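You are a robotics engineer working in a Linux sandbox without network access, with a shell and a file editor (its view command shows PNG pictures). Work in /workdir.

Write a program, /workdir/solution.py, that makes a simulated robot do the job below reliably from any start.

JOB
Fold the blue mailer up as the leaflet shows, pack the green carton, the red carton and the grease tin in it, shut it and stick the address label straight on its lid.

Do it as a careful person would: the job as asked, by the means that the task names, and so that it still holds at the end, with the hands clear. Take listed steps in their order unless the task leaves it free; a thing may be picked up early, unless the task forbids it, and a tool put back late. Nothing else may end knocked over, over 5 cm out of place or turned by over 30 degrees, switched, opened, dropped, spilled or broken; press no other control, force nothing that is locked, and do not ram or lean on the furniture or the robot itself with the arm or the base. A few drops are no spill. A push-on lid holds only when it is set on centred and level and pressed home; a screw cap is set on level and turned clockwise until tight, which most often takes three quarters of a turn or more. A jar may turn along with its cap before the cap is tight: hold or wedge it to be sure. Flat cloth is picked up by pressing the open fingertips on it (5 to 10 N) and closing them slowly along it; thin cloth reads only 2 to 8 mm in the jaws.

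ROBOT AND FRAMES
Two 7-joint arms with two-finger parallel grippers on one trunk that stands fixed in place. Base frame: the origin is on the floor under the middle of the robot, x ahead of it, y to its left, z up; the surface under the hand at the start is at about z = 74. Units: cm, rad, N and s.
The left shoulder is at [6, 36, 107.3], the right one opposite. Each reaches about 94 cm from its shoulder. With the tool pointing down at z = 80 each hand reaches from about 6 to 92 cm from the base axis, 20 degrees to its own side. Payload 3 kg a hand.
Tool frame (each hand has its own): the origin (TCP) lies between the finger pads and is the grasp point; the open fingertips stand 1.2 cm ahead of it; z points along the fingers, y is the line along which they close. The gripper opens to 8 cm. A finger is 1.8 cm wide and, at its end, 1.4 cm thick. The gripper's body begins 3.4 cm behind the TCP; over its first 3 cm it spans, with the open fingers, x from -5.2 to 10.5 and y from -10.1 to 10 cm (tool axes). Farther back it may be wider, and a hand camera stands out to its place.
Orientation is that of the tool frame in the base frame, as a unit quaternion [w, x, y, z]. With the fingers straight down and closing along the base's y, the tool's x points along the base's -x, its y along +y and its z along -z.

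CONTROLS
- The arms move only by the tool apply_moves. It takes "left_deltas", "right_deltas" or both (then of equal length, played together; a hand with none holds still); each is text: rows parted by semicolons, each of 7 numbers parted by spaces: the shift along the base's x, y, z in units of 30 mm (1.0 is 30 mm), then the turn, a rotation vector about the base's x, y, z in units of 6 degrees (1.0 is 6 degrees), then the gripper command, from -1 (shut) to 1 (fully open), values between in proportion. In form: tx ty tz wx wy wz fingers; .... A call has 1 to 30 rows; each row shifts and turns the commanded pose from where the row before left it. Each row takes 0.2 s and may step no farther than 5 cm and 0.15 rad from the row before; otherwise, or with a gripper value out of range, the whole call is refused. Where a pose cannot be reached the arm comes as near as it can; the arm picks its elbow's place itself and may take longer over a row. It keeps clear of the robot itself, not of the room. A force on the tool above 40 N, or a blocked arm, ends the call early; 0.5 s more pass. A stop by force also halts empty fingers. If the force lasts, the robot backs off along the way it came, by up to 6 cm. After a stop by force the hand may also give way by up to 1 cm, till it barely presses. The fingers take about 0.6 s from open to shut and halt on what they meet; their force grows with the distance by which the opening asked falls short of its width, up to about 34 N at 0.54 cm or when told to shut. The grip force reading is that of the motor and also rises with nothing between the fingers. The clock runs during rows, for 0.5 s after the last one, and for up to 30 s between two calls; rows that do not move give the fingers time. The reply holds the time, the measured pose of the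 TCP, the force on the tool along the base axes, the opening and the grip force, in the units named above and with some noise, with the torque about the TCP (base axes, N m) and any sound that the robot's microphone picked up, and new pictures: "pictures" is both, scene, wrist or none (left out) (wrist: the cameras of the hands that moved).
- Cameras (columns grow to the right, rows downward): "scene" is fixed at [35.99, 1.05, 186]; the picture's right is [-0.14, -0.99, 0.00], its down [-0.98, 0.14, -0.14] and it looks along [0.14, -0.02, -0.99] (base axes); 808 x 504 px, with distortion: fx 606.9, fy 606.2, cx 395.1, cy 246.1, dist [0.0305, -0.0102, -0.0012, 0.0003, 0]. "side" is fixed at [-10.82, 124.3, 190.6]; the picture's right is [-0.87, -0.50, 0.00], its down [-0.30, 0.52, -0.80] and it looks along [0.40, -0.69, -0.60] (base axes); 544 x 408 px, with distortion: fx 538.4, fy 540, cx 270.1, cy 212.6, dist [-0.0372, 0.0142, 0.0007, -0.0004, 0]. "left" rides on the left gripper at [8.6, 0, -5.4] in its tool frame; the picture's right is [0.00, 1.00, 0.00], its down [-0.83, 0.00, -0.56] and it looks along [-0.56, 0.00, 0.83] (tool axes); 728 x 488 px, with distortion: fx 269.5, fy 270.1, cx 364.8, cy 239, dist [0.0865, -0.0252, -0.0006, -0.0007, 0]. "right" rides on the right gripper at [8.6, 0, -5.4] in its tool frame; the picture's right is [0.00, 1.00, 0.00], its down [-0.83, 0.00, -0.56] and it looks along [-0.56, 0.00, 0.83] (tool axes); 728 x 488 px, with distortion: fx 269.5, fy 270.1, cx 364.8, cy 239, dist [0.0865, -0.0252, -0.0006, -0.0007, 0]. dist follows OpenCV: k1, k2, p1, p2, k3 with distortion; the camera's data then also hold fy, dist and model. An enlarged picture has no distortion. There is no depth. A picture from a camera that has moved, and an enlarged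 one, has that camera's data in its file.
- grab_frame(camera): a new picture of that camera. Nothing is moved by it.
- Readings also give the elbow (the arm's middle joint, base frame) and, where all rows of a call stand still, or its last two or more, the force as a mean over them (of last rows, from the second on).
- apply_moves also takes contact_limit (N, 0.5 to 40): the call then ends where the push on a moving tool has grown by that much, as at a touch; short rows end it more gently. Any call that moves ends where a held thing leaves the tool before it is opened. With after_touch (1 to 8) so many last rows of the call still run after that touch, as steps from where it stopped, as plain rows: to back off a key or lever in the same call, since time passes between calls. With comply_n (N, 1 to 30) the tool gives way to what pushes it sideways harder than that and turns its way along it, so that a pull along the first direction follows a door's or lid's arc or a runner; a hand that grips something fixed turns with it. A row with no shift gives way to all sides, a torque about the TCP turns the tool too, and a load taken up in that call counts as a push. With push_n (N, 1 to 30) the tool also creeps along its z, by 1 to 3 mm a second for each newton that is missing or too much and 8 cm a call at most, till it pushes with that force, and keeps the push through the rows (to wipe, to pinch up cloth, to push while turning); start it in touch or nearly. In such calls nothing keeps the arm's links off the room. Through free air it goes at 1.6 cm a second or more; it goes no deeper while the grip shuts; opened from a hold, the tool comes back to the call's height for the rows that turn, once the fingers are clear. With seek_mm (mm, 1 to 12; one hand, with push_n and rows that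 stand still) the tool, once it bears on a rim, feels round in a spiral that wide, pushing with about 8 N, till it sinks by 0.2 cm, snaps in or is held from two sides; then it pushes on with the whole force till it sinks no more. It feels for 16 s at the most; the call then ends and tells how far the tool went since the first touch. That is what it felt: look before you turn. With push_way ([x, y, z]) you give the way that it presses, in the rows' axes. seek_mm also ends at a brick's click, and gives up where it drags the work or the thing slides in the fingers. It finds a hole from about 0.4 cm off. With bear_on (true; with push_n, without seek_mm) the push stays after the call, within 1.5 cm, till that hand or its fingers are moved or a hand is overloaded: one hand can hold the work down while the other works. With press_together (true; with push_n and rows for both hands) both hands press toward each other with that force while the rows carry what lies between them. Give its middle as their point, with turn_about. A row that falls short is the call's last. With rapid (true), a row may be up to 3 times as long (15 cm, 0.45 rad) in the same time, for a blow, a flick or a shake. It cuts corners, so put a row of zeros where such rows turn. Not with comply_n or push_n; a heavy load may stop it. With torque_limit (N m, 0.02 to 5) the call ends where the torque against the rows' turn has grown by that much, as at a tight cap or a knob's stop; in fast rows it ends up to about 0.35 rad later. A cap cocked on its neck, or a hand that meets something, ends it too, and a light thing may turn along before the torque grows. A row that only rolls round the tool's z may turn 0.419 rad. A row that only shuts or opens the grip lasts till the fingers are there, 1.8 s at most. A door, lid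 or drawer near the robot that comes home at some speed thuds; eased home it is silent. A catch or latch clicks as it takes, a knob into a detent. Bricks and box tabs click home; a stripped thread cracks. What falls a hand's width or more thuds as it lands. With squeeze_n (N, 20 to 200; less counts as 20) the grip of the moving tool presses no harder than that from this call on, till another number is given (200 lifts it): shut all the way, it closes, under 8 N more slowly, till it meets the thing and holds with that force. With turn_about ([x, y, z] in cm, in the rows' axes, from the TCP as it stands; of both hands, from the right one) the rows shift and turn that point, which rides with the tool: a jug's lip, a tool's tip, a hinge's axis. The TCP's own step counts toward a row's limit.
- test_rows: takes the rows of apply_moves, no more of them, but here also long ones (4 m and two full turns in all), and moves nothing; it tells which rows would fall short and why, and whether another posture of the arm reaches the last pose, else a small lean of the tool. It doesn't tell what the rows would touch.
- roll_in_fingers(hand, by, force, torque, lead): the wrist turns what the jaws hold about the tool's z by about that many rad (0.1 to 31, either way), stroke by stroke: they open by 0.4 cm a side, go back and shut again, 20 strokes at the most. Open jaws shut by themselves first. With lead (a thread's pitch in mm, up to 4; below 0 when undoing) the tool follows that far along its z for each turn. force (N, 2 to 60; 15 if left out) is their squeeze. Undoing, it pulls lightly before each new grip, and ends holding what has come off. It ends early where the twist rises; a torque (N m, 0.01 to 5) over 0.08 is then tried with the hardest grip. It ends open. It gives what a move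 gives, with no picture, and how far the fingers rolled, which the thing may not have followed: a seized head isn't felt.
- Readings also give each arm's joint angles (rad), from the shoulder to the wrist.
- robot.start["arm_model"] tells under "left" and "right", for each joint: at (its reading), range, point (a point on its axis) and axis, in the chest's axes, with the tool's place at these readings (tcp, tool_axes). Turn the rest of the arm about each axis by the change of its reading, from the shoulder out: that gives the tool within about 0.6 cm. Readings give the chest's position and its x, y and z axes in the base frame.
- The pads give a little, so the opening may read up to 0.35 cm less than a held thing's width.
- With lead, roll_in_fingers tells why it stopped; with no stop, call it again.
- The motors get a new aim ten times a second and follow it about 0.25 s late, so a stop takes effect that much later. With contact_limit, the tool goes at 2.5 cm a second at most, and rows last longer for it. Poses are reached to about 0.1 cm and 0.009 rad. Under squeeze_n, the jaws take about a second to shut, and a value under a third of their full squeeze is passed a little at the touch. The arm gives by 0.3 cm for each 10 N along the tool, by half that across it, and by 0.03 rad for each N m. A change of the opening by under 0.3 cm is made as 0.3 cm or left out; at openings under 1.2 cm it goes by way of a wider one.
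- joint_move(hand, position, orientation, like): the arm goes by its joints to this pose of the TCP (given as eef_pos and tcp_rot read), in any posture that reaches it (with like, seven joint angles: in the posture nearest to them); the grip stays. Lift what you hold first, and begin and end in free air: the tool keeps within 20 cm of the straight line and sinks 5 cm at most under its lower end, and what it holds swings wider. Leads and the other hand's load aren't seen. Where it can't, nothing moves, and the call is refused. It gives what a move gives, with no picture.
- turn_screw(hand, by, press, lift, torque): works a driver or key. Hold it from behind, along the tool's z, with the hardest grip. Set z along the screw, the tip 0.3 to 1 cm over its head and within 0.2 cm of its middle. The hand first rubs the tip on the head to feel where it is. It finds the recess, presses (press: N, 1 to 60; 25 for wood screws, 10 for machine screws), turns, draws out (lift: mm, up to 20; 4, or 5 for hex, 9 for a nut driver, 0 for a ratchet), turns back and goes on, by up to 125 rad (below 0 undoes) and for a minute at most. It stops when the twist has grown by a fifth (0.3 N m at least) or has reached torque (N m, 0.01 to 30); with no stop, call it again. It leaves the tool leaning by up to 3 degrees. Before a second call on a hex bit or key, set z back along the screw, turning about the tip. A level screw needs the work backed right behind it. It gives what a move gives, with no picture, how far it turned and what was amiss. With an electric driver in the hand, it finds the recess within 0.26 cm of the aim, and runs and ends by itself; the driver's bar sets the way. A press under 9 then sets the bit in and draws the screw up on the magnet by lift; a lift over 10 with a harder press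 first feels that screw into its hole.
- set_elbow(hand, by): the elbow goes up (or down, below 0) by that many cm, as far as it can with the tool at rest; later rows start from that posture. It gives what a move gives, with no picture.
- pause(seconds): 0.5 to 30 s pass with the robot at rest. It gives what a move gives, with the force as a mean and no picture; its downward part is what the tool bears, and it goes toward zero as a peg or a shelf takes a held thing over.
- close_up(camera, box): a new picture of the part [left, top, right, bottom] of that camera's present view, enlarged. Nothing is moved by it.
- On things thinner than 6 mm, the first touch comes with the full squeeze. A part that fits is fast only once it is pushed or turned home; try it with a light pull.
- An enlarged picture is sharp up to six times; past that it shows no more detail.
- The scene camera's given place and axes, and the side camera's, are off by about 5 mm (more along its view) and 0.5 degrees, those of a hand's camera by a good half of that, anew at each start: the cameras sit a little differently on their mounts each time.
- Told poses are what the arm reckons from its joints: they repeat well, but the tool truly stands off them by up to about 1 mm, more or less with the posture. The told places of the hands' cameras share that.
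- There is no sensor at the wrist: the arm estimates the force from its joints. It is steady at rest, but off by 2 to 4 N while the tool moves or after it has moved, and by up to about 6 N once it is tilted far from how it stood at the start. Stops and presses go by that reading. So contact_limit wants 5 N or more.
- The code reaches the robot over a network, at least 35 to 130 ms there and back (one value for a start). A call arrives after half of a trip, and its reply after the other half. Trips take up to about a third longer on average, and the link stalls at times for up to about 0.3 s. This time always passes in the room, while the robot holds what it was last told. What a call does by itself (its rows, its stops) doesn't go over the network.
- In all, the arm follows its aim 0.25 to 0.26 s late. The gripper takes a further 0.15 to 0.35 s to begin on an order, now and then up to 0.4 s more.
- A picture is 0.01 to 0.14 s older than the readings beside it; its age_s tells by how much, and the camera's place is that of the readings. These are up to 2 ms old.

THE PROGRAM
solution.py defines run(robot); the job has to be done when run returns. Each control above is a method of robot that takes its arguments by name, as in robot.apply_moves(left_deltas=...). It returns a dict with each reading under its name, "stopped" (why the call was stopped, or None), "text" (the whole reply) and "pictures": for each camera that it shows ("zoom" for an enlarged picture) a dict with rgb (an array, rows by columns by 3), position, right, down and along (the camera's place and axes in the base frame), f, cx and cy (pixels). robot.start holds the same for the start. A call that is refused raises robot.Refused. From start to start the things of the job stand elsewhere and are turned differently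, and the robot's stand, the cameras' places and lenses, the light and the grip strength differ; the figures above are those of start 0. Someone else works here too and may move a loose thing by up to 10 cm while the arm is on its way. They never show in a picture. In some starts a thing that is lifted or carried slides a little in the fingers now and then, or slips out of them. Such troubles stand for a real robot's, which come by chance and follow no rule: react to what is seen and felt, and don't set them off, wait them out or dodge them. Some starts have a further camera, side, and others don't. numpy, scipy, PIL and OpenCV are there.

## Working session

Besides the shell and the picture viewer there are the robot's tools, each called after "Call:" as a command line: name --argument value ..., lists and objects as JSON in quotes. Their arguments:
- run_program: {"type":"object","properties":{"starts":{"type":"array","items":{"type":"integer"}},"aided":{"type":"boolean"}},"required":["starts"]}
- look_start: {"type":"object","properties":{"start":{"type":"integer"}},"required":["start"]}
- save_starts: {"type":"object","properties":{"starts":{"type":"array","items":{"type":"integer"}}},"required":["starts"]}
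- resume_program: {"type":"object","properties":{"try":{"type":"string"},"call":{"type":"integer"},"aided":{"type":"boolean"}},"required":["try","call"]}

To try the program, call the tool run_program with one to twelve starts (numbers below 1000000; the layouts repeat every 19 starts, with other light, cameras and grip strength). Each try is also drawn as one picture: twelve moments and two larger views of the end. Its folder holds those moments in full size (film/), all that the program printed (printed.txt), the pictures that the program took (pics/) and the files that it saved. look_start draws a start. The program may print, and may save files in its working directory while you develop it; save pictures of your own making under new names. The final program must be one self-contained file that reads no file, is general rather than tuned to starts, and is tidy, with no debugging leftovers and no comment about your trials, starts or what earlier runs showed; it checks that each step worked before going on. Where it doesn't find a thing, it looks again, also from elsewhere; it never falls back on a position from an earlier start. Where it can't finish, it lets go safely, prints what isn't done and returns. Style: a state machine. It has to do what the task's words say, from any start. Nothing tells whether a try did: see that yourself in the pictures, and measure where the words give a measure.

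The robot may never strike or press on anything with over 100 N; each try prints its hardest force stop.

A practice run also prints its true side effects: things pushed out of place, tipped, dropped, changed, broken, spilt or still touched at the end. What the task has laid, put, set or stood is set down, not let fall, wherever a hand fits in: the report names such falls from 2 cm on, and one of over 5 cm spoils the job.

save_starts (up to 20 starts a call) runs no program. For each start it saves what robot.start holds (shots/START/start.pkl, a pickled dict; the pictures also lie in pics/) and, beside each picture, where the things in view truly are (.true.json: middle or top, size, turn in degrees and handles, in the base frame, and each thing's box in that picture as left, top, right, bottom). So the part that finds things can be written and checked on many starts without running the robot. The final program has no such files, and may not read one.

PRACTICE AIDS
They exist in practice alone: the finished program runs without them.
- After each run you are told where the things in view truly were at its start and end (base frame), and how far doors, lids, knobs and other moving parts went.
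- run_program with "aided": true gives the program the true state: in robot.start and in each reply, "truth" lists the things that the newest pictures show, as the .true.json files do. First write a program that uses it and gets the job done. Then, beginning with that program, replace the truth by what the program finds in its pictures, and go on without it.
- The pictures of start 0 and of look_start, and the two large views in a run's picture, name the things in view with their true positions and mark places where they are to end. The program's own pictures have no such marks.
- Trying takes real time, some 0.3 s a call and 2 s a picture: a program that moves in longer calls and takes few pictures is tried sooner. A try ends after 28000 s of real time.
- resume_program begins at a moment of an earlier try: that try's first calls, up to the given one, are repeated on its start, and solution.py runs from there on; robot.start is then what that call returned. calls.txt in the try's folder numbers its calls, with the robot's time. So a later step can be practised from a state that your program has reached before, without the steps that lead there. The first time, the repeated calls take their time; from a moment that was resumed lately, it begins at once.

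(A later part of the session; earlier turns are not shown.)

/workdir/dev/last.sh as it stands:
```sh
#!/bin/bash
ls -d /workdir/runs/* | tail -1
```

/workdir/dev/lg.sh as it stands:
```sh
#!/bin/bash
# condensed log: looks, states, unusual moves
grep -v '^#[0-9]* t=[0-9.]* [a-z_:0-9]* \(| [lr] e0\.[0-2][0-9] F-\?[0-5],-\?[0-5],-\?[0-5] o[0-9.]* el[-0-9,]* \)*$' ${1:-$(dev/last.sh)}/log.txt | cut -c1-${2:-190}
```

Call:
run_program --starts '[20,21,22,23,24,25,26,27]' --aided true

```text
start 20: the program ran to its end; ended at 69 s after 33 calls; force stops 0; side effects: order box is still touched; picture: runs/092_start20/film.png
truly, at the start (base frame, cm): blue mailer middle [43.3, -1.0, 74.1], turned -92.0 degrees; green carton middle [49.1, 29.9, 75.6], turned -87.0 degrees; blue mailer inside top [43.7, -1.0, 74.3], turned -92.0 degrees; red carton middle [41.3, 29.6, 75.6], turned -87.0 degrees; grease tin middle [33.7, 29.2, 75.6], turned -87.0 degrees; address label middle [39.4, -39.8, 81.5], turned -73.0 degrees; blue mailer left inner wall middle [44.2, 19.8, 74.1], turned to 0.0 degrees (shut 90.0, open 0.0); order board middle [41.1, 29.6, 74.4], turned -87.0 degrees; blue mailer left wall top middle [44.0, 16.0, 74.1], turned to 0.0 degrees (shut 90.0, open 0.0); blue mailer left outer wall middle [43.9, 12.3, 74.1], turned to -0.0 degrees (shut 90.0, open 0.0); blue mailer left back ear middle [52.8, 10.6, 74.1], turned to 0.0 degrees (shut 90.0, open 0.0); blue mailer left lid wing middle [61.8, 9.5, 74.1], turned to 0.0 degrees (shut 90.0, open 0.0); blue mailer right lid wing middle [60.9, -13.0, 74.1], turned to 0.0 degrees (shut 90.0, open 0.0); blue mailer left front ear middle [34.9, 11.3, 74.1], turned to -0.0 degrees (shut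 90.0, open 0.0); blue mailer right back ear middle [51.8, -13.4, 74.1], turned to 0.0 degrees (shut 90.0, open 0.0); blue mailer lid middle [61.3, -1.8, 74.1], turned to -0.0 degrees (shut 90.0, open 0.0)
truly, at the end (base frame, cm): blue mailer middle [35.6, -3.1, 74.1], turned -91.0 degrees; green carton middle [49.1, 29.9, 75.6], turned -87.0 degrees; blue mailer inside top [36.0, -3.1, 74.3], turned -91.0 degrees; red carton middle [41.3, 29.6, 75.6], turned -87.0 degrees; grease tin middle [33.7, 29.2, 75.6], turned -87.0 degrees; address label middle [39.4, -39.8, 81.5], turned -73.0 degrees; blue mailer front wall middle [29.7, -3.0, 77.6], turned to 86.0 degrees (shut 90.0, open 0.0); blue mailer back wall middle [44.7, -3.2, 74.2], turned to 0.0 degrees (shut 90.0, open 0.0); blue mailer right front ear middle [29.2, -15.0, 77.4], turned to -9.7 degrees (shut 90.0, open 0.0); blue mailer left outer wall middle [35.8, 10.2, 74.2], turned to 0.0 degrees (shut 90.0, open 0.0); blue mailer left back ear middle [44.8, 8.8, 74.2], turned to 0.0 degrees (shut 90.0, open 0.0); blue mailer left front ear middle [29.5, 9.0, 77.4], turned to -9.7 degrees (shut 90.0, open 0.0); blue mailer left wall top middle [35.9, 14.0, 74.2], turned to 0.1 degrees (shut 90.0, open 0.0); blue mailer right outer wall middle [35.4, -16.4, 74.2], turned to 0.0 degrees (shut 90.0, open 0.0); blue mailer right back ear middle [44.4, -15.2, 74.2], turned to 0.0 degrees (shut 90.0, open 0.0); blue mailer lid middle [53.7, -3.4, 74.2], turned to -0.0 degrees (shut 90.0, open 0.0)
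truly, parts that move: blue mailer left inner wall turns from 90 (shut) to 0 (open) degrees: 0 at the start, 0 to 0 on the way, 0 at the end; blue mailer left wall top turns from 90 (shut) to 0 (open) degrees: 0 at the start, 0 to 0.1 on the way, 0.1 at the end; blue mailer left outer wall turns from 90 (shut) to 0 (open) degrees: -0 at the start, -0 to -0 on the way, 0 at the end; blue mailer left back ear turns from 90 (shut) to 0 (open) degrees: 0 at the start, 0 to 0 on the way, 0 at the end; blue mailer left lid wing turns from 90 (shut) to 0 (open) degrees: 0 at the start, 0 to 0 on the way, 0 at the end; blue mailer right lid wing turns from 90 (shut) to 0 (open) degrees: 0 at the start, 0 to 0 on the way, 0 at the end; blue mailer left front ear turns from 90 (shut) to 0 (open) degrees: -0 at the start, -21.9 to -0 on the way, -9.7 at the end; blue mailer right back ear turns from 90 (shut) to 0 (open) degrees: 0 at the start, 0 to 0 on the way, 0 at the end
FAILED front_wall a hand did not get to its aim

start 21: the program ran to its end; ended at 666 s after 355 calls; force stops 0; side effects: none; picture: runs/092_start21/film.png
truly, at the start (base frame, cm): blue mailer middle [50.7, -6.4, 74.1], turned -97.0 degrees; green carton middle [51.4, 27.6, 75.6], turned 86.0 degrees; blue mailer inside top [51.1, -6.5, 74.3], turned -97.0 degrees; red carton middle [59.2, 26.9, 75.6], turned 86.0 degrees; grease tin middle [66.8, 26.3, 75.6], turned 86.0 degrees; address label middle [62.2, -43.7, 81.5], turned -81.0 degrees; order board middle [59.4, 26.9, 74.4], turned 86.0 degrees; blue mailer right back ear middle [58.3, -19.4, 74.1], turned to 0.0 degrees (shut 90.0, open 0.0); blue mailer back wall middle [59.8, -7.5, 74.1], turned to -0.0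 degrees (shut 90.0, open 0.0); blue mailer right lid wing middle [67.4, -19.7, 74.1], turned to 0.0 degrees (shut 90.0, open 0.0); blue mailer right outer wall middle [49.2, -19.6, 74.1], turned to -0.0 degrees (shut 90.0, open 0.0); blue mailer lid middle [68.7, -8.5, 74.1], turned to -0.0 degrees (shut 90.0, open 0.0); orange towel middle [74.8, 46.0, 75.9], its own corners [[71.8, 41.2, 74.3], [66.2, 49.6, 74.3], [69.7, 50.9, 78.0], [87.1, 37.5, 74.3]], 36% lying open; blue mailer right wall top middle [48.8, -23.4, 74.1], turned to 0.0 degrees (shut 90.0, open 0.0); blue mailer left inner wall middle [53.1, 14.2, 74.1], turned to 0.0 degrees (shut 90.0, open 0.0); blue mailer right inner wall middle [48.3, -27.1, 74.1], turned to 0.0 degrees (shut 90.0, open 0.0)
truly, at the end (base frame, cm): blue mailer middle [57.3, -2.1, 74.1], turned -91.0 degrees; green carton middle [57.8, -5.1, 75.1], turned 178.0 degrees; blue mailer inside top [57.7, -2.1, 74.3], turned -91.0 degrees; red carton middle [57.8, 0.9, 75.1], turned 178.0 degrees; grease tin middle [57.0, -2.2, 76.7], turned 84.0 degrees; address label middle [56.7, -4.1, 81.0], turned -91.0 degrees; label feeder middle [66.4, -43.0, 77.7], turned -81.0 degrees; order board middle [59.4, 26.9, 74.4], turned 86.0 degrees; orange towel middle [74.8, 46.0, 75.9], its own corners [[71.8, 41.2, 74.3], [66.2, 49.6, 74.3], [69.7, 50.9, 78.0], [87.1, 37.5, 74.3]], 36% lying open; blue mailer right wall top middle [57.0, -11.6, 81.1], turned to 81.8 degrees (shut 90.0, open 0.0); blue mailer right outer wall middle [57.0, -12.0, 77.6], turned to 89.7 degrees (shut 90.0, open 0.0); blue mailer right back ear middle [60.1, -11.7, 77.4], turned to 89.5 degrees (shut 90.0, open 0.0); blue mailer right inner wall middle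 [57.0, -11.3, 77.8], turned to 97.6 degrees (shut 90.0, open 0.0); blue mailer right lid wing middle [57.2, -10.7, 78.3], turned to 93.5 degrees (shut 90.0, open 0.0); blue mailer right front ear middle [53.9, -11.6, 77.5], turned to 89.5 degrees (shut 90.0, open 0.0); blue mailer left wall top middle [57.5, 7.4, 81.1], turned to 82.8 degrees (shut 90.0, open 0.0)
truly, parts that move: blue mailer right back ear turns from 90 (shut) to 0 (open) degrees: 0 at the start, -1.2 to 146.6 on the way, 89.5 at the end; blue mailer back wall turns from 90 (shut) to 0 (open) degrees: -0 at the start, -0.1 to 91.1 on the way, 90.9 at the end; blue mailer right lid wing turns from 90 (shut) to 0 (open) degrees: 0 at the start, 0 to 158.5 on the way, 93.5 at the end; blue mailer right outer wall turns from 90 (shut) to 0 (open) degrees: -0 at the start, -0 to 90.3 on the way, 89.7 at the end; blue mailer lid turns from 90 (shut) to 0 (open) degrees: -0 at the start, -2.2 to 91.5 on the way, 91.5 at the end; blue mailer right wall top turns from 90 (shut) to 0 (open) degrees: 0 at the start, 0 to 98.4 on the way, 81.8 at the end; blue mailer left inner wall turns from 90 (shut) to 0 (open) degrees: 0 at the start, 0 to 107.8 on the way, 96.6 at the end; blue mailer right inner wall turns from 90 (shut) to 0 (open) degrees: 0 at the start, 0 to 110.6 on the way, 97.6 at the end

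start 22: the program ran to its end; ended at 348 s after 149 calls; force stops 0; side effects: order box front is still touched; picture: runs/092_start22/film.png
truly, at the start (base frame, cm): blue mailer middle [35.5, 7.5, 74.1], turned -100.0 degrees; green carton middle [50.4, 41.0, 75.6], turned -81.0 degrees; blue mailer inside top [35.9, 7.5, 74.3], turned -100.0 degrees; red carton middle [42.7, 39.8, 75.6], turned -81.0 degrees; grease tin middle [35.2, 38.7, 75.6], turned -81.0 degrees; address label middle [45.2, -31.0, 81.5], turned -99.0 degrees; order board middle [42.5, 39.8, 74.4], turned -81.0 degrees; blue mailer right lid wing middle [51.3, -6.7, 74.1], turned to 0.0 degrees (shut 90.0, open 0.0); blue mailer lid middle [53.3, 4.4, 74.1], turned to -0.0 degrees (shut 90.0, open 0.0); blue mailer tuck flap middle [61.8, 2.8, 74.1], turned to -0.0 degrees (shut 90.0, open 0.0); blue mailer right back ear middle [42.3, -5.9, 74.1], turned to 0.0 degrees (shut 90.0, open 0.0); blue mailer left inner wall middle [39.2, 28.0, 74.1], turned to 0.0 degrees (shut 90.0, open 0.0); blue mailer back wall middle [44.5, 5.9, 74.1], turned to -0.0 degrees (shut 90.0, open 0.0); blue mailer left wall top middle [38.6, 24.4, 74.1], turned to 0.0 degrees (shut 90.0, open 0.0); blue mailer left lid wing middle [55.3, 15.4, 74.1], turned to 0.0 degrees (shut 90.0, open 0.0); orange towel middle [59.8, 61.0, 75.9], its own corners [[56.8, 56.2, 74.3], [51.2, 64.6, 74.3], [54.7, 65.9, 78.0], [72.1, 52.5, 74.3]], 36% lying open
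truly, at the end (base frame, cm): blue mailer middle [54.5, 16.6, 74.2], turned -90.0 degrees; green carton middle [50.4, 41.0, 75.6], turned -81.0 degrees; blue mailer inside top [54.9, 16.6, 74.3], turned -90.0 degrees; red carton middle [42.7, 39.8, 75.6], turned -81.0 degrees; grease tin middle [35.2, 38.7, 75.6], turned -81.0 degrees; address label middle [45.2, -31.0, 81.5], turned -99.0 degrees; blue mailer left front ear middle [51.3, 26.1, 77.5], turned to 89.5 degrees (shut 90.0, open 0.0); blue mailer front wall middle [48.8, 16.6, 77.6], turned to 89.6 degrees (shut 90.0, open 0.0); blue mailer left inner wall middle [54.5, 25.7, 77.8], turned to 97.7 degrees (shut 90.0, open 0.0); blue mailer left wall top middle [54.5, 26.1, 81.1], turned to 81.7 degrees (shut 90.0, open 0.0); blue mailer left outer wall middle [54.5, 26.4, 77.6], turned to 89.6 degrees (shut 90.0, open 0.0); blue mailer right lid wing middle [60.1, 5.3, 86.5], turned to 1.2 degrees (shut 90.0, open 0.0); blue mailer right wall top middle [54.4, 7.1, 81.1], turned to 81.0 degrees (shut 90.0, open 0.0); blue mailer left back ear middle [57.7, 26.1, 77.5], turned to 89.5 degrees (shut 90.0, open 0.0); blue mailer right inner wall middle [54.4, 7.5, 77.8], turned to 98.4 degrees (shut 90.0, open 0.0); blue mailer right outer wall middle [54.4, 6.7, 77.6], turned to 89.7 degrees (shut 90.0, open 0.0)
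truly, parts that move: blue mailer right lid wing turns from 90 (shut) to 0 (open) degrees: 0 at the start, 0 to 3.1 on the way, 1.2 at the end; blue mailer lid turns from 90 (shut) to 0 (open) degrees: -0 at the start, -0 to 12.4 on the way, 1 at the end; blue mailer tuck flap turns from 90 (shut) to 0 (open) degrees: -0 at the start, -0 to 3.4 on the way, 1.2 at the end; blue mailer right back ear turns from 90 (shut) to 0 (open) degrees: 0 at the start, -1.2 to 144.7 on the way, 89.5 at the end; blue mailer left inner wall turns from 90 (shut) to 0 (open) degrees: 0 at the start, 0 to 108.6 on the way, 97.7 at the end; blue mailer back wall turns from 90 (shut) to 0 (open) degrees: -0 at the start, -0 to 89.9 on the way, 89.4 at the end; blue mailer left wall top turns from 90 (shut) to 0 (open) degrees: 0 at the start, -0.6 to 98.3 on the way, 81.7 at the end; blue mailer left lid wing turns from 90 (shut) to 0 (open) degrees: 0 at the start, 0 to 0.1 on the way, 0.1 at the end
FAILED side_wall a hand did not get to its aim

start 23: the program ran to its end; ended at 371 s after 166 calls; force stops 0; side effects: none; picture: runs/092_start23/film.png
truly, at the start (base frame, cm): blue mailer middle [41.6, -3.1, 74.1], turned -74.0 degrees; green carton middle [48.9, 30.4, 75.6], turned 96.0 degrees; blue mailer inside top [42.0, -3.0, 74.3], turned -74.0 degrees; red carton middle [56.7, 31.2, 75.6], turned 96.0 degrees; grease tin middle [64.2, 32.0, 75.6], turned 96.0 degrees; address label middle [45.9, -39.8, 81.5], turned -90.0 degrees; blue mailer right back ear middle [53.6, -12.1, 74.1], turned to 0.0 degrees (shut 90.0, open 0.0); blue mailer right lid wing middle [62.1, -8.8, 74.1], turned to 0.0 degrees (shut 90.0, open 0.0); blue mailer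 right wall top middle [46.5, -19.5, 74.1], turned to 0.0 degrees (shut 90.0, open 0.0); blue mailer right inner wall middle [47.5, -23.1, 74.1], turned to 0.0 degrees (shut 90.0, open 0.0); order board middle [56.9, 31.3, 74.4], turned 96.0 degrees; blue mailer right outer wall middle [45.4, -15.8, 74.1], turned to -0.0 degrees (shut 90.0, open 0.0); blue mailer lid middle [59.0, 2.0, 74.1], turned to -0.0 degrees (shut 90.0, open 0.0); blue mailer back wall middle [50.4, -0.5, 74.1], turned to -0.0 degrees (shut 90.0, open 0.0); blue mailer left lid wing middle [55.8, 12.8, 74.1], turned to 0.0 degrees (shut 90.0, open 0.0); label feeder middle [50.2, -39.8, 77.7], turned -90.0 degrees
truly, at the end (base frame, cm): blue mailer middle [57.5, 0.6, 74.1], turned -90.0 degrees; green carton middle [48.9, 30.4, 75.6], turned 96.0 degrees; blue mailer inside top [57.9, 0.6, 74.3], turned -90.0 degrees; red carton middle [56.7, 31.2, 75.6], turned 96.0 degrees; grease tin middle [64.2, 32.0, 75.6], turned 96.0 degrees; address label middle [45.9, -39.8, 81.5], turned -90.0 degrees; blue mailer front wall middle [51.9, 0.5, 77.6], turned to 90.5 degrees (shut 90.0, open 0.0); blue mailer left front ear middle [54.4, 10.0, 77.4], turned to 89.5 degrees (shut 90.0, open 0.0); blue mailer left wall top middle [57.5, 10.1, 81.0], turned to 92.1 degrees (shut 90.0, open 0.0); blue mailer left inner wall middle [57.5, 9.7, 77.6], turned to 87.3 degrees (shut 90.0, open 0.0); blue mailer left outer wall middle [57.5, 10.4, 77.6], turned to 89.6 degrees (shut 90.0, open 0.0); blue mailer left back ear middle [60.7, 10.1, 77.5], turned to 89.5 degrees (shut 90.0, open 0.0); blue mailer back wall middle [63.2, 0.6, 77.6], turned to 89.4 degrees (shut 90.0, open 0.0); blue mailer lid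 middle [63.3, 0.6, 86.5], turned to 0.4 degrees (shut 90.0, open 0.0); blue mailer left lid wing middle [63.2, 11.8, 86.5], turned to 0.0 degrees (shut 90.0, open 0.0); blue mailer right front ear middle [54.5, -9.0, 77.4], turned to 89.5 degrees (shut 90.0, open 0.0)
truly, parts that move: blue mailer right back ear turns from 90 (shut) to 0 (open) degrees: 0 at the start, -1.2 to 145.5 on the way, 89.5 at the end; blue mailer right lid wing turns from 90 (shut) to 0 (open) degrees: 0 at the start, 0 to 6.7 on the way, 1.4 at the end; blue mailer right wall top turns from 90 (shut) to 0 (open) degrees: 0 at the start, 0 to 99.3 on the way, 93 at the end; blue mailer right inner wall turns from 90 (shut) to 0 (open) degrees: 0 at the start, 0 to 108.7 on the way, 86.4 at the end; blue mailer right outer wall turns from 90 (shut) to 0 (open) degrees: -0 at the start, -0 to 90.4 on the way, 89.6 at the end; blue mailer lid turns from 90 (shut) to 0 (open) degrees: -0 at the start, -0 to 12.6 on the way, 0.4 at the end; blue mailer back wall turns from 90 (shut) to 0 (open) degrees: -0 at the start, -0 to 90.3 on the way, 89.4 at the end; blue mailer left lid wing turns from 90 (shut) to 0 (open) degrees: 0 at the start, 0 to 0.1 on the way, 0 at the end
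FAILED centre a hand did not get to its aim

start 24: the program ran to its end; ended at 350 s after 150 calls; force stops 0; side effects: order box front is still touched; picture: runs/092_start24/film.png
truly, at the start (base frame, cm): blue mailer middle [46.9, 9.5, 74.1], turned -95.0 degrees; green carton middle [51.8, 42.3, 75.6], turned 82.0 degrees; blue mailer inside top [47.3, 9.4, 74.3], turned -95.0 degrees; red carton middle [59.5, 41.2, 75.6], turned 82.0 degrees; grease tin middle [67.0, 40.2, 75.6], turned 82.0 degrees; address label middle [48.2, -30.2, 81.5], turned -97.0 degrees; order board middle [59.7, 41.2, 74.4], turned 82.0 degrees; blue mailer right back ear middle [54.8, -3.3, 74.1], turned to 0.0 degrees (shut 90.0, open 0.0); blue mailer right lid wing middle [63.9, -3.3, 74.1], turned to 0.0 degrees (shut 90.0, open 0.0); blue mailer left inner wall middle [48.7, 30.2, 74.1], turned to 0.0 degrees (shut 90.0, open 0.0); blue mailer right wall top middle [45.5, -7.6, 74.1], turned to 0.0 degrees (shut 90.0, open 0.0); blue mailer right inner wall middle [45.1, -11.3, 74.1], turned to 0.0 degrees (shut 90.0, open 0.0); blue mailer right outer wall middle [45.8, -3.8, 74.1], turned to -0.0 degrees (shut 90.0, open 0.0); blue mailer left wall top middle [48.3, 26.5, 74.1], turned to 0.0 degrees (shut 90.0, open 0.0); label feeder middle [52.5, -30.7, 77.7], turned -97.0 degrees; blue mailer left outer wall middle [48.0, 22.7, 74.1], turned to -0.0 degrees (shut 90.0, open 0.0)
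truly, at the end (base frame, cm): blue mailer middle [59.0, 17.5, 74.2], turned -90.0 degrees; green carton middle [51.8, 42.3, 75.6], turned 82.0 degrees; blue mailer inside top [59.4, 17.5, 74.3], turned -90.0 degrees; red carton middle [59.5, 41.2, 75.6], turned 82.0 degrees; grease tin middle [67.0, 40.2, 75.6], turned 82.0 degrees; address label middle [48.2, -30.2, 81.5], turned -97.0 degrees; blue mailer left front ear middle [55.8, 27.0, 77.5], turned to 89.5 degrees (shut 90.0, open 0.0); blue mailer front wall middle [53.3, 17.5, 77.6], turned to 89.6 degrees (shut 90.0, open 0.0); blue mailer left inner wall middle [59.0, 26.6, 77.6], turned to 87.8 degrees (shut 90.0, open 0.0); blue mailer left wall top middle [59.0, 27.0, 81.0], turned to 91.6 degrees (shut 90.0, open 0.0); blue mailer left outer wall middle [59.0, 27.3, 77.6], turned to 89.6 degrees (shut 90.0, open 0.0); blue mailer right lid wing middle [64.6, 6.2, 86.5], turned to 1.4 degrees (shut 90.0, open 0.0); blue mailer right wall top middle [59.0, 8.0, 81.1], turned to 87.7 degrees (shut 90.0, open 0.0); blue mailer left back ear middle [62.1, 27.0, 77.5], turned to 89.5 degrees (shut 90.0, open 0.0); blue mailer back wall middle [64.7, 17.5, 77.6], turned to 89.5 degrees (shut 90.0, open 0.0); blue mailer right front ear middle [55.8, 8.0, 77.5], turned to 89.5 degrees (shut 90.0, open 0.0)
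truly, parts that move: blue mailer right back ear turns from 90 (shut) to 0 (open) degrees: 0 at the start, -1.2 to 145.9 on the way, 89.5 at the end; blue mailer right lid wing turns from 90 (shut) to 0 (open) degrees: 0 at the start, 0 to 2.2 on the way, 1.4 at the end; blue mailer left inner wall turns from 90 (shut) to 0 (open) degrees: 0 at the start, 0 to 109.8 on the way, 87.8 at the end; blue mailer right wall top turns from 90 (shut) to 0 (open) degrees: 0 at the start, -0.1 to 98.6 on the way, 87.7 at the end; blue mailer right inner wall turns from 90 (shut) to 0 (open) degrees: 0 at the start, -0.1 to 109.2 on the way, 91.7 at the end; blue mailer right outer wall turns from 90 (shut) to 0 (open) degrees: -0 at the start, -0 to 90.3 on the way, 89.6 at the end; blue mailer left wall top turns from 90 (shut) to 0 (open) degrees: 0 at the start, -0.5 to 98.7 on the way, 91.6 at the end; blue mailer left outer wall turns from 90 (shut) to 0 (open) degrees: -0 at the start, -0 to 90.4 on the way, 89.6 at the end
FAILED side_wall a hand did not get to its aim

start 25: the program ran to its end; ended at 681 s after 349 calls; force stops 0; side effects: none; picture: runs/092_start25/film.png
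truly, at the start (base frame, cm): blue mailer middle [56.3, 16.5, 74.1], turned -111.0 degrees; green carton middle [83.4, 45.8, 75.6], turned -93.0 degrees; blue mailer inside top [56.7, 16.4, 74.3], turned -111.0 degrees; red carton middle [75.6, 46.2, 75.6], turned -93.0 degrees; grease tin middle [68.0, 46.6, 75.6], turned -93.0 degrees; address label middle [63.2, -23.8, 81.5], turned -121.0 degrees; blue mailer left front ear middle [52.3, 30.9, 74.1], turned to -0.0 degrees (shut 90.0, open 0.0); blue mailer right inner wall middle [48.9, -2.9, 74.1], turned to 0.0 degrees (shut 90.0, open 0.0); blue mailer right wall top middle [50.2, 0.6, 74.1], turned to 0.0 degrees (shut 90.0, open 0.0); blue mailer left inner wall middle [63.8, 35.9, 74.1], turned to 0.0 degrees (shut 90.0, open 0.0); blue mailer right outer wall middle [51.6, 4.1, 74.1], turned to -0.0 degrees (shut 90.0, open 0.0); blue mailer left wall top middle [62.5, 32.4, 74.1], turned to 0.0 degrees (shut 90.0, open 0.0); blue mailer left outer wall middle [61.1, 28.9, 74.1], turned to -0.0 degrees (shut 90.0, open 0.0); blue mailer right back ear middle [60.4, 2.1, 74.1], turned to 0.0 degrees (shut 90.0, open 0.0); blue mailer front wall middle [47.9, 19.8, 74.1], turned to 0.0 degrees (shut 90.0, open 0.0); blue mailer right front ear middle [43.7, 8.5, 74.1], turned to -0.0 degrees (shut 90.0, open 0.0)
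truly, at the end (base frame, cm): blue mailer middle [56.7, 0.4, 74.1], turned -90.0 degrees; green carton middle [57.5, -2.6, 75.1], turned 0.0 degrees; blue mailer inside top [57.1, 0.4, 74.3], turned -90.0 degrees; red carton middle [57.5, 3.4, 75.1], turned 0.0 degrees; grease tin middle [56.7, 0.4, 76.7], turned -93.0 degrees; address label middle [56.0, -1.6, 81.0], turned -89.0 degrees; label feeder middle [66.9, -26.0, 77.7], turned -121.0 degrees; order board middle [75.4, 46.2, 74.4], turned -93.0 degrees; blue mailer left wall top middle [56.7, 9.9, 81.1], turned to 83.9 degrees (shut 90.0, open 0.0); blue mailer right wall top middle [56.8, -9.1, 81.1], turned to 81.5 degrees (shut 90.0, open 0.0); blue mailer left outer wall middle [56.7, 10.2, 77.6], turned to 89.6 degrees (shut 90.0, open 0.0); teal swim shirt middle [83.7, -47.9, 77.2], its own corners (two of the hem, then the upper outer ends) [[91.6, -47.5, 74.1], [84.4, -48.3, 74.1], [78.8, -38.1, 74.1], [89.2, -55.6, 74.1]], the middle of its top edge [75.3, -45.7, 74.5], 21% lying open; blue mailer left back ear middle [59.7, 9.9, 77.4], turned to 89.5 degrees (shut 90.0, open 0.0); blue mailer left inner wall middle [56.7, 9.5, 77.7], turned to 95.5 degrees (shut 90.0, open 0.0); blue mailer left lid wing middle [56.8, 8.9, 78.3], turned to 94.4 degrees (shut 90.0, open 0.0); blue mailer left front ear middle [53.5, 9.9, 77.5], turned to 89.5 degrees (shut 90.0, open 0.0)
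truly, parts that move: blue mailer left front ear turns from 90 (shut) to 0 (open) degrees: -0 at the start, -23.2 to 131.5 on the way, 89.5 at the end; blue mailer right inner wall turns from 90 (shut) to 0 (open) degrees: 0 at the start, -0.1 to 112.1 on the way, 97.9 at the end; blue mailer right wall top turns from 90 (shut) to 0 (open) degrees: 0 at the start, -0.1 to 98.4 on the way, 81.5 at the end; blue mailer left inner wall turns from 90 (shut) to 0 (open) degrees: 0 at the start, 0 to 104.5 on the way, 95.5 at the end; blue mailer right outer wall turns from 90 (shut) to 0 (open) degrees: -0 at the start, -0 to 90.4 on the way, 89.7 at the end; blue mailer left wall top turns from 90 (shut) to 0 (open) degrees: 0 at the start, -0.5 to 97.4 on the way, 83.9 at the end; blue mailer left outer wall turns from 90 (shut) to 0 (open) degrees: -0 at the start, -0 to 90.4 on the way, 89.6 at the end; blue mailer right back ear turns from 90 (shut) to 0 (open) degrees: 0 at the start, -1.2 to 145.1 on the way, 89.5 at the end

start 26: the program ran to its end; ended at 141 s after 62 calls; force stops 0; side effects: order box front is still touched; picture: runs/092_start26/film.png
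truly, at the start (base frame, cm): blue mailer middle [51.0, 11.7, 74.1], turned -63.0 degrees; green carton middle [58.7, 44.0, 75.6], turned 79.0 degrees; blue mailer inside top [51.3, 11.9, 74.3], turned -63.0 degrees; red carton middle [66.3, 42.6, 75.6], turned 79.0 degrees; grease tin middle [73.8, 41.2, 75.6], turned 79.0 degrees; address label middle [49.0, -30.3, 81.5], turned -67.0 degrees; blue mailer right front ear middle [48.3, -3.1, 74.1], turned to -0.0 degrees (shut 90.0, open 0.0); blue mailer right wall top middle [58.6, -3.6, 74.1], turned to 0.0 degrees (shut 90.0, open 0.0); blue mailer right outer wall middle [56.9, -0.2, 74.1], turned to -0.0 degrees (shut 90.0, open 0.0); blue mailer right inner wall middle [60.3, -6.9, 74.1], turned to 0.0 degrees (shut 90.0, open 0.0); blue mailer right back ear middle [64.4, 4.9, 74.1], turned to 0.0 degrees (shut 90.0, open 0.0); blue mailer front wall middle [42.9, 7.6, 74.1], turned to 0.0 degrees (shut 90.0, open 0.0); label feeder middle [52.9, -28.7, 77.7], turned -67.0 degrees; blue mailer back wall middle [59.1, 15.8, 74.1], turned to -0.0 degrees (shut 90.0, open 0.0); blue mailer right lid wing middle [72.1, 9.7, 74.1], turned to 0.0 degrees (shut 90.0, open 0.0); blue mailer left back ear middle [53.6, 26.4, 74.1], turned to 0.0 degrees (shut 90.0, open 0.0)
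truly, at the end (base frame, cm): blue mailer middle [52.0, 5.9, 74.2], turned -90.0 degrees; green carton middle [58.7, 44.0, 75.6], turned 79.0 degrees; blue mailer inside top [52.4, 5.9, 74.3], turned -90.0 degrees; red carton middle [66.3, 42.6, 75.6], turned 79.0 degrees; grease tin middle [73.8, 41.2, 75.6], turned 79.0 degrees; address label middle [49.0, -30.3, 81.5], turned -67.0 degrees; blue mailer left front ear middle [45.7, 17.8, 77.4], turned to -11.9 degrees (shut 90.0, open 0.0); blue mailer front wall middle [46.2, 5.9, 77.6], turned to 86.9 degrees (shut 90.0, open 0.0); blue mailer tuck flap middle [74.4, 5.8, 86.8], turned to 0.1 degrees (shut 90.0, open 0.0); blue mailer left outer wall middle [52.1, 19.2, 74.2], turned to 0.1 degrees (shut 90.0, open 0.0); blue mailer left wall top middle [52.1, 23.0, 74.2], turned to 0.0 degrees (shut 90.0, open 0.0); blue mailer left back ear middle [60.3, 17.9, 76.1], turned to 0.2 degrees (shut 90.0, open 0.0); blue mailer lid middle [67.6, 5.8, 81.6], turned to 0.2 degrees (shut 90.0, open 0.0); blue mailer back wall middle [60.4, 5.9, 76.2], turned to 37.0 degrees (shut 90.0, open 0.0); blue mailer right lid wing middle [67.5, -5.4, 81.7], turned to 0.6 degrees (shut 90.0, open 0.0); blue mailer left inner wall middle [52.1, 26.7, 74.2], turned to -0.0 degrees (shut 90.0, open 0.0)
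truly, parts that move: blue mailer right front ear turns from 90 (shut) to 0 (open) degrees: -0 at the start, -25.7 to -0 on the way, -11.9 at the end; blue mailer right wall top turns from 90 (shut) to 0 (open) degrees: 0 at the start, 0 to 0 on the way, 0 at the end; blue mailer right outer wall turns from 90 (shut) to 0 (open) degrees: -0 at the start, -0 to 1.3 on the way, 0.6 at the end; blue mailer right inner wall turns from 90 (shut) to 0 (open) degrees: 0 at the start, 0 to 0 on the way, -0 at the end; blue mailer right back ear turns from 90 (shut) to 0 (open) degrees: 0 at the start, 0 to 0.7 on the way, 0.7 at the end; blue mailer front wall turns from 90 (shut) to 0 (open) degrees: 0 at the start, 0 to 145.8 on the way, 86.9 at the end; blue mailer back wall turns from 90 (shut) to 0 (open) degrees: -0 at the start, -0 to 81.1 on the way, 37 at the end; blue mailer right lid wing turns from 90 (shut) to 0 (open) degrees: 0 at the start, 0 to 0.6 on the way, 0.6 at the end
FAILED back_wall a hand did not get to its aim

start 27: the program ran to its end; ended at 107 s after 58 calls; force stops 0; side effects: order box front is still touched; order box back is still touched; picture: runs/092_start27/film.png
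truly, at the start (base frame, cm): blue mailer middle [56.4, 8.1, 74.1], turned -94.0 degrees; green carton middle [58.7, 38.4, 75.6], turned -177.0 degrees; blue mailer inside top [56.8, 8.0, 74.3], turned -94.0 degrees; red carton middle [58.3, 46.2, 75.6], turned -177.0 degrees; grease tin middle [57.9, 53.8, 75.6], turned -177.0 degrees; address label middle [64.0, -29.9, 81.5], turned -85.0 degrees; blue mailer right front ear middle [46.6, -3.2, 74.1], turned to -0.0 degrees (shut 90.0, open 0.0); blue mailer right outer wall middle [55.5, -5.2, 74.1], turned to -0.0 degrees (shut 90.0, open 0.0); blue mailer right wall top middle [55.2, -9.0, 74.1], turned to 0.0 degrees (shut 90.0, open 0.0); blue mailer right inner wall middle [54.9, -12.7, 74.1], turned to 0.0 degrees (shut 90.0, open 0.0); blue mailer front wall middle [47.4, 8.7, 74.1], turned to 0.0 degrees (shut 90.0, open 0.0); order board middle [58.3, 46.4, 74.4], turned -177.0 degrees; blue mailer right back ear middle [64.5, -4.6, 74.1], turned to 0.0 degrees (shut 90.0, open 0.0); blue mailer left inner wall middle [58.0, 28.8, 74.1], turned to 0.0 degrees (shut 90.0, open 0.0); blue mailer left front ear middle [48.4, 20.7, 74.1], turned to -0.0 degrees (shut 90.0, open 0.0); blue mailer left wall top middle [57.7, 25.1, 74.1], turned to 0.0 degrees (shut 90.0, open 0.0)
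truly, at the end (base frame, cm): blue mailer middle [54.0, 3.2, 78.5], turned -90.0 degrees; green carton middle [58.7, 38.4, 75.6], turned -177.0 degrees; blue mailer inside top [54.4, 3.2, 78.3], turned -90.0 degrees; red carton middle [58.3, 46.2, 75.6], turned -177.0 degrees; grease tin middle [57.9, 53.8, 75.6], turned -177.0 degrees; address label middle [64.0, -29.9, 81.5], turned -85.0 degrees; blue mailer right back ear middle [61.0, -8.8, 74.2], turned to 0.6 degrees (shut 90.0, open 0.0); blue mailer left front ear middle [51.6, 15.1, 85.9], turned to -10.6 degrees (shut 90.0, open 0.0); blue mailer back wall middle [61.2, 3.2, 74.2], turned to 48.6 degrees (shut 90.0, open 0.0); blue mailer front wall middle [52.0, 3.2, 85.8], turned to 70.3 degrees (shut 90.0, open 0.0); blue mailer right outer wall middle [54.1, -10.1, 78.5], turned to 0.5 degrees (shut 90.0, open 0.0); blue mailer right lid wing middle [70.1, -8.1, 74.2], turned to 0.5 degrees (shut 90.0, open 0.0); blue mailer lid middle [70.1, 3.2, 74.2], turned to 0.8 degrees (shut 90.0, open 0.0); blue mailer left outer wall middle [54.1, 16.5, 78.5], turned to 0.0 degrees (shut 90.0, open 0.0); blue mailer right wall top middle [54.1, -13.9, 78.5], turned to 0.0 degrees (shut 90.0, open 0.0); blue mailer left wall top middle [54.1, 20.3, 78.6], turned to 0.0 degrees (shut 90.0, open 0.0)
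truly, parts that move: blue mailer right front ear turns from 90 (shut) to 0 (open) degrees: -0 at the start, -23.5 to -0 on the way, -10.6 at the end; blue mailer right outer wall turns from 90 (shut) to 0 (open) degrees: -0 at the start, -0 to 0.5 on the way, 0.5 at the end; blue mailer right wall top turns from 90 (shut) to 0 (open) degrees: 0 at the start, 0 to 0 on the way, 0 at the end; blue mailer right inner wall turns from 90 (shut) to 0 (open) degrees: 0 at the start, 0 to 0 on the way, -0 at the end; blue mailer front wall turns from 90 (shut) to 0 (open) degrees: 0 at the start, 0 to 145 on the way, 70.3 at the end; blue mailer right back ear turns from 90 (shut) to 0 (open) degrees: 0 at the start, 0 to 0.6 on the way, 0.6 at the end; blue mailer left inner wall turns from 90 (shut) to 0 (open) degrees: 0 at the start, 0 to 0 on the way, -0 at the end; blue mailer left front ear turns from 90 (shut) to 0 (open) degrees: -0 at the start, -23.5 to -0 on the way, -10.6 at the end
FAILED back_wall a hand did not get to its aim
```

```bash
cd /workdir; for d in runs/092_*; do echo $d; tail -3 $d/log.txt | cut -c1-220; done
```

```text
runs/092_start20
#30 t=69 front_wall:718 | l e11.90 F2,1,0 o7.97 el22,19 | r e13.31 F-1,0,0 o0.00 el-24,-27  right hand out of reach, approached as far as the arm can: row 2 (row 2: joint 4 at its end (1 is at the shoulder); short by 0.8
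FAILED front_wall Trouble('a hand did not get to its aim') 
      AT [35.64, -3.1, -90.83] F=86 RF=-10 LF=-10
runs/092_start21
#349 t=666 stand_back:638 | l e0.09 F-1,1,0 o8.00 el12,37 | r e0.02 F0,0,-2 o1.53 el12,-37 
      LOOK look:635<stand_back:639<press_lid:973<stick_label:1009 [57.26, -2.13, -91.48] d=0.09 Ro=90 Rt=82 Ri=98 RF=90 RB=90 Rw=94 Lt=83
END [57.26, -2.13, -91.48] Ro=90 Rt=82 Ri=98 RF=90 RB=90 Rw=94 Lt=83 (array([ 1.98, -0.51,  7.  ]), np.float64(0.48077006114982623), 2)
runs/092_start22
#146 t=348 lock_side:836 | r e12.43 F0,3,-1 o4.46 el32,-34  right hand out of reach, approached as far as the arm can: row 8 (row 8: the arm would meet the other arm; short by 1.7 cm and 0.035 rad)
FAILED side_wall Trouble('a hand did not get to its aim') 
      AT [54.46, 16.59, -90.2] F=90 Ro=90 Rt=81 Ri=98 RF=90 Rw=1 Lo=90 Lt=82 Li=98 LF=90 LB=90
runs/092_start23
#163 t=371 leave_front_wall:658 | l e1.22 F0,0,0 o3.46 el22,22 
FAILED centre Trouble('a hand did not get to its aim') 
      AT [57.54, 0.55, -89.67] F=90 B=89 RF=90 Lo=90 Lt=92 Li=87 LF=90 LB=90
runs/092_start24
#147 t=350 lock_side:836 | r e11.90 F1,-1,-1 o4.52 el35,-36  right hand out of reach, approached as far as the arm can: row 8 (row 8: the arm would meet the other arm; short by 1.2 cm and 0.035 rad)
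FAILED side_wall Trouble('a hand did not get to its aim') 
      AT [58.99, 17.61, -89.98] F=90 B=90 Rt=88 RF=90 Rw=1 Lo=90 Lt=92 Li=88 LF=90 LB=90
runs/092_start25
#343 t=680 stand_back:638 | l e0.12 F-1,0,1 o8.01 el12,38 | r e0.05 F2,0,-2 o1.54 el12,-38 
      LOOK look:635<stand_back:639<press_lid:973<stick_label:1009 [56.72, 0.37, -89.86] d=0.06 Rt=82 Lo=90 Lt=84 Li=96 LF=90 LB=90 Lw=94
END [56.72, 0.37, -89.86] Rt=82 Lo=90 Lt=84 Li=96 LF=90 LB=90 Lw=94 (array([ 1.97, -0.72,  7.  ]), np.float64(0.8601046964101613), 2)
runs/092_start26
#59 t=141 back_wall:744 | r e3.44 F-1,-1,0 o0.00 el35,-22  right hand out of reach, approached as far as the arm can: row 9 (row 9: the arm is stretched; short by 2.0 cm and 0.0 rad)
FAILED back_wall Trouble('a hand did not get to its aim') 
      AT [52.01, 5.88, -90.24] F=87 B=37 LF=-12
runs/092_start27
#55 t=107 back_wall:738 | l e7.57 F0,4,-2 o0.28 el25,27  left hand out of reach, approached as far as the arm can: row 13 (row 13: the arm would meet the other arm; short by 1.1 cm and 0.052 rad)
FAILED back_wall Trouble('a hand did not get to its aim') 
      AT [54.68, 3.23, -91.53] F=70 B=49 LF=-11
```

```bash
cd /workdir; for s in 20 22 23 24 26 27; do echo "=== $s"; dev/lg.sh runs/092_start$s 330 | tail -6; done; cat dev/kin.py | head -80
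```

```text
=== 20
      LOOK look:635<approach:645<front_wall:713 [35.33, -2.98, -92.61] d=0.04 
#25 t=38 front_wall:714 | l e0.69 F-1,2,21 o7.97 el22,19 
#27 t=49 front_wall:715 | r e0.57 F-2,1,12 o0.00 el-20,-16 
#30 t=69 front_wall:718 | l e11.90 F2,1,0 o7.97 el22,19 | r e13.31 F-1,0,0 o0.00 el-24,-27  right hand out of reach, approached as far as the arm can: row 2 (row 2: joint 4 at its end (1 is at the shoulder); short by 0.8 cm and 0.035 rad)
FAILED front_wall Trouble('a hand did not get to its aim') 
      AT [35.64, -3.1, -90.83] F=86 RF=-10 LF=-10
=== 22
      LOOK look:635<fold_ears:799<side_wall:767 [54.48, 16.58, -90.1] d=0.07 F=90 B=89 lid=1 Rw=1 Lo=90 Lt=82 Li=98 LF=90 LB=90
#141 t=338 lock_side:827 | r e0.17 F-2,-1,0 o1.82 el30,-23 stopped in row 12 (right hand): the held thing left the tool; the commanded pose is now the mea
#144 t=344 lock_side:833 | r e0.31 F-3,-2,6 o1.20 el35,-27  heard: click, click
#146 t=348 lock_side:836 | r e12.43 F0,3,-1 o4.46 el32,-34  right hand out of reach, approached as far as the arm can: row 8 (row 8: the arm would meet the other arm; short by 1.7 cm and 0.035 rad)
FAILED side_wall Trouble('a hand did not get to its aim') 
      AT [54.46, 16.59, -90.2] F=90 Ro=90 Rt=81 Ri=98 RF=90 Rw=1 Lo=90 Lt=82 Li=98 LF=90 LB=90
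=== 23
== centre
      LOOK look:635<approach:645<take_front_wall:652<bring_to:674<centre:843 [59.42, 10.01, -90.02] d=0.02 F=90 B=89 tuck=1 Lo=90 Lt=92 Li=87 LF=90 LB=90
#162 t=369 carry:669 | l e1.24 F-5,3,24 o0.26 el22,22 
#163 t=371 leave_front_wall:658 | l e1.22 F0,0,0 o3.46 el22,22 
FAILED centre Trouble('a hand did not get to its aim') 
      AT [57.54, 0.55, -89.67] F=90 B=89 RF=90 Lo=90 Lt=92 Li=87 LF=90 LB=90
=== 24
      LOOK look:635<side_wall:764 [58.99, 17.42, -89.98] d=0.08 F=89 B=90 lid=1 RF=-13 Lo=90 Lt=92 Li=88 LF=90 LB=90
      LOOK look:635<fold_ears:799<side_wall:767 [58.97, 17.46, -89.68] d=0.10 F=90 B=89 lid=1 Rw=1 Lo=90 Lt=92 Li=88 LF=90 LB=90
#145 t=346 lock_side:833 | r e0.29 F1,3,6 o1.18 el36,-27  heard: click, click
#147 t=350 lock_side:836 | r e11.90 F1,-1,-1 o4.52 el35,-36  right hand out of reach, approached as far as the arm can: row 8 (row 8: the arm would meet the other arm; short by 1.2 cm and 0.035 rad)
FAILED side_wall Trouble('a hand did not get to its aim') 
      AT [58.99, 17.61, -89.98] F=90 B=90 Rt=88 RF=90 Rw=1 Lo=90 Lt=92 Li=88 LF=90 LB=90
=== 26
== back_wall
      LOOK look:635<approach:645<take_front_wall:652<back_wall:733 [51.96, 5.99, -90.19] d=0.04 F=87 RF=-12 LF=-12
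#53 t=112 back_wall:737 | r e0.70 F-1,-4,12 o2.95 el32,-20 
#59 t=141 back_wall:744 | r e3.44 F-1,-1,0 o0.00 el35,-22  right hand out of reach, approached as far as the arm can: row 9 (row 9: the arm is stretched; short by 2.0 cm and 0.0 rad)
FAILED back_wall Trouble('a hand did not get to its aim') 
      AT [52.01, 5.88, -90.24] F=87 B=37 LF=-12
=== 27
== back_wall
      LOOK look:635<approach:645<take_front_wall:652<back_wall:733 [51.98, 3.07, -89.93] d=0.03 F=86 RF=-11 LF=-11
#54 t=104 back_wall:737 | r e0.59 F0,-2,11 o3.00 el29,-17 
#55 t=107 back_wall:738 | l e7.57 F0,4,-2 o0.28 el25,27  left hand out of reach, approached as far as the arm can: row 13 (row 13: the arm would meet the other arm; short by 1.1 cm and 0.052 rad)
FAILED back_wall Trouble('a hand did not get to its aim') 
      AT [54.68, 3.23, -91.53] F=70 B=49 LF=-11
import pickle
_S=pickle.load(open('/workdir/shots/0/start.pkl','rb'))
def rod(a,t):
    K=np.array([[0,-a[2],a[1]],[a[2],0,-a[0]],[-a[1],a[0],0]]); return np.eye(3)+np.sin(t)*K+(1-np.cos(t))*K@K
class Arm:
    def __init__(s,h,S=_S):
        m=S['arm_model'][h]; s.at=np.array(m['at']); s.rg=np.array(m['range']); c=np.array(S['chest position'])
        s.pt=np.array(m['point'])+c; s.ax=np.array(m['axis']); s.ax/=np.linalg.norm(s.ax,axis=1)[:,None]; s.tcp=np.array(m['tcp'])+c; s.R=np.array(m['tool_axes']).T
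    def fk(s,q):
        R=np.eye(3); t=np.zeros(3); P=[];Z=[]
        for i in range(7):
            P.append(R@s.pt[i]+t); Z.append(R@s.ax[i])
            Q=rod(s.ax[i],q[i]-s.at[i]); t=t+R@(s.pt[i]-Q@s.pt[i]); R=R@Q
        return R@s.tcp+t,R@s.R,np.array(P),np.array(Z)
    def ik(s,p,R,q,it=60,pull=0):
        q=np.array(q,float); q0=q.copy(); lo,hi=s.rg[:,0]+.05,s.rg[:,1]-.05
        for k in range(it):
            a,Q,P,Z=s.fk(q); e=np.r_[(p-a)/30,Rot.from_matrix(R@Q.T).as_rotvec()]
            if np.abs(e).max()<1e-3: return q
            J=np.vstack([np.cross(Z,a-P).T/30,Z.T])
            d=np.linalg.solve(J.T@J+2e-3*np.eye(7),J.T@e); n=q+d; sat=(n<lo)|(n>hi)
            if sat.any(): J=J*~sat; d=np.linalg.solve(J.T@J+2e-3*np.eye(7),J.T@e)
            q=np.clip(q+d*min(1,.5/max(1e-9,np.abs(d).max())),lo,hi)
        return None
    def margin(s,q): return np.minimum(q-s.rg[:,0],s.rg[:,1]-q).min()
```

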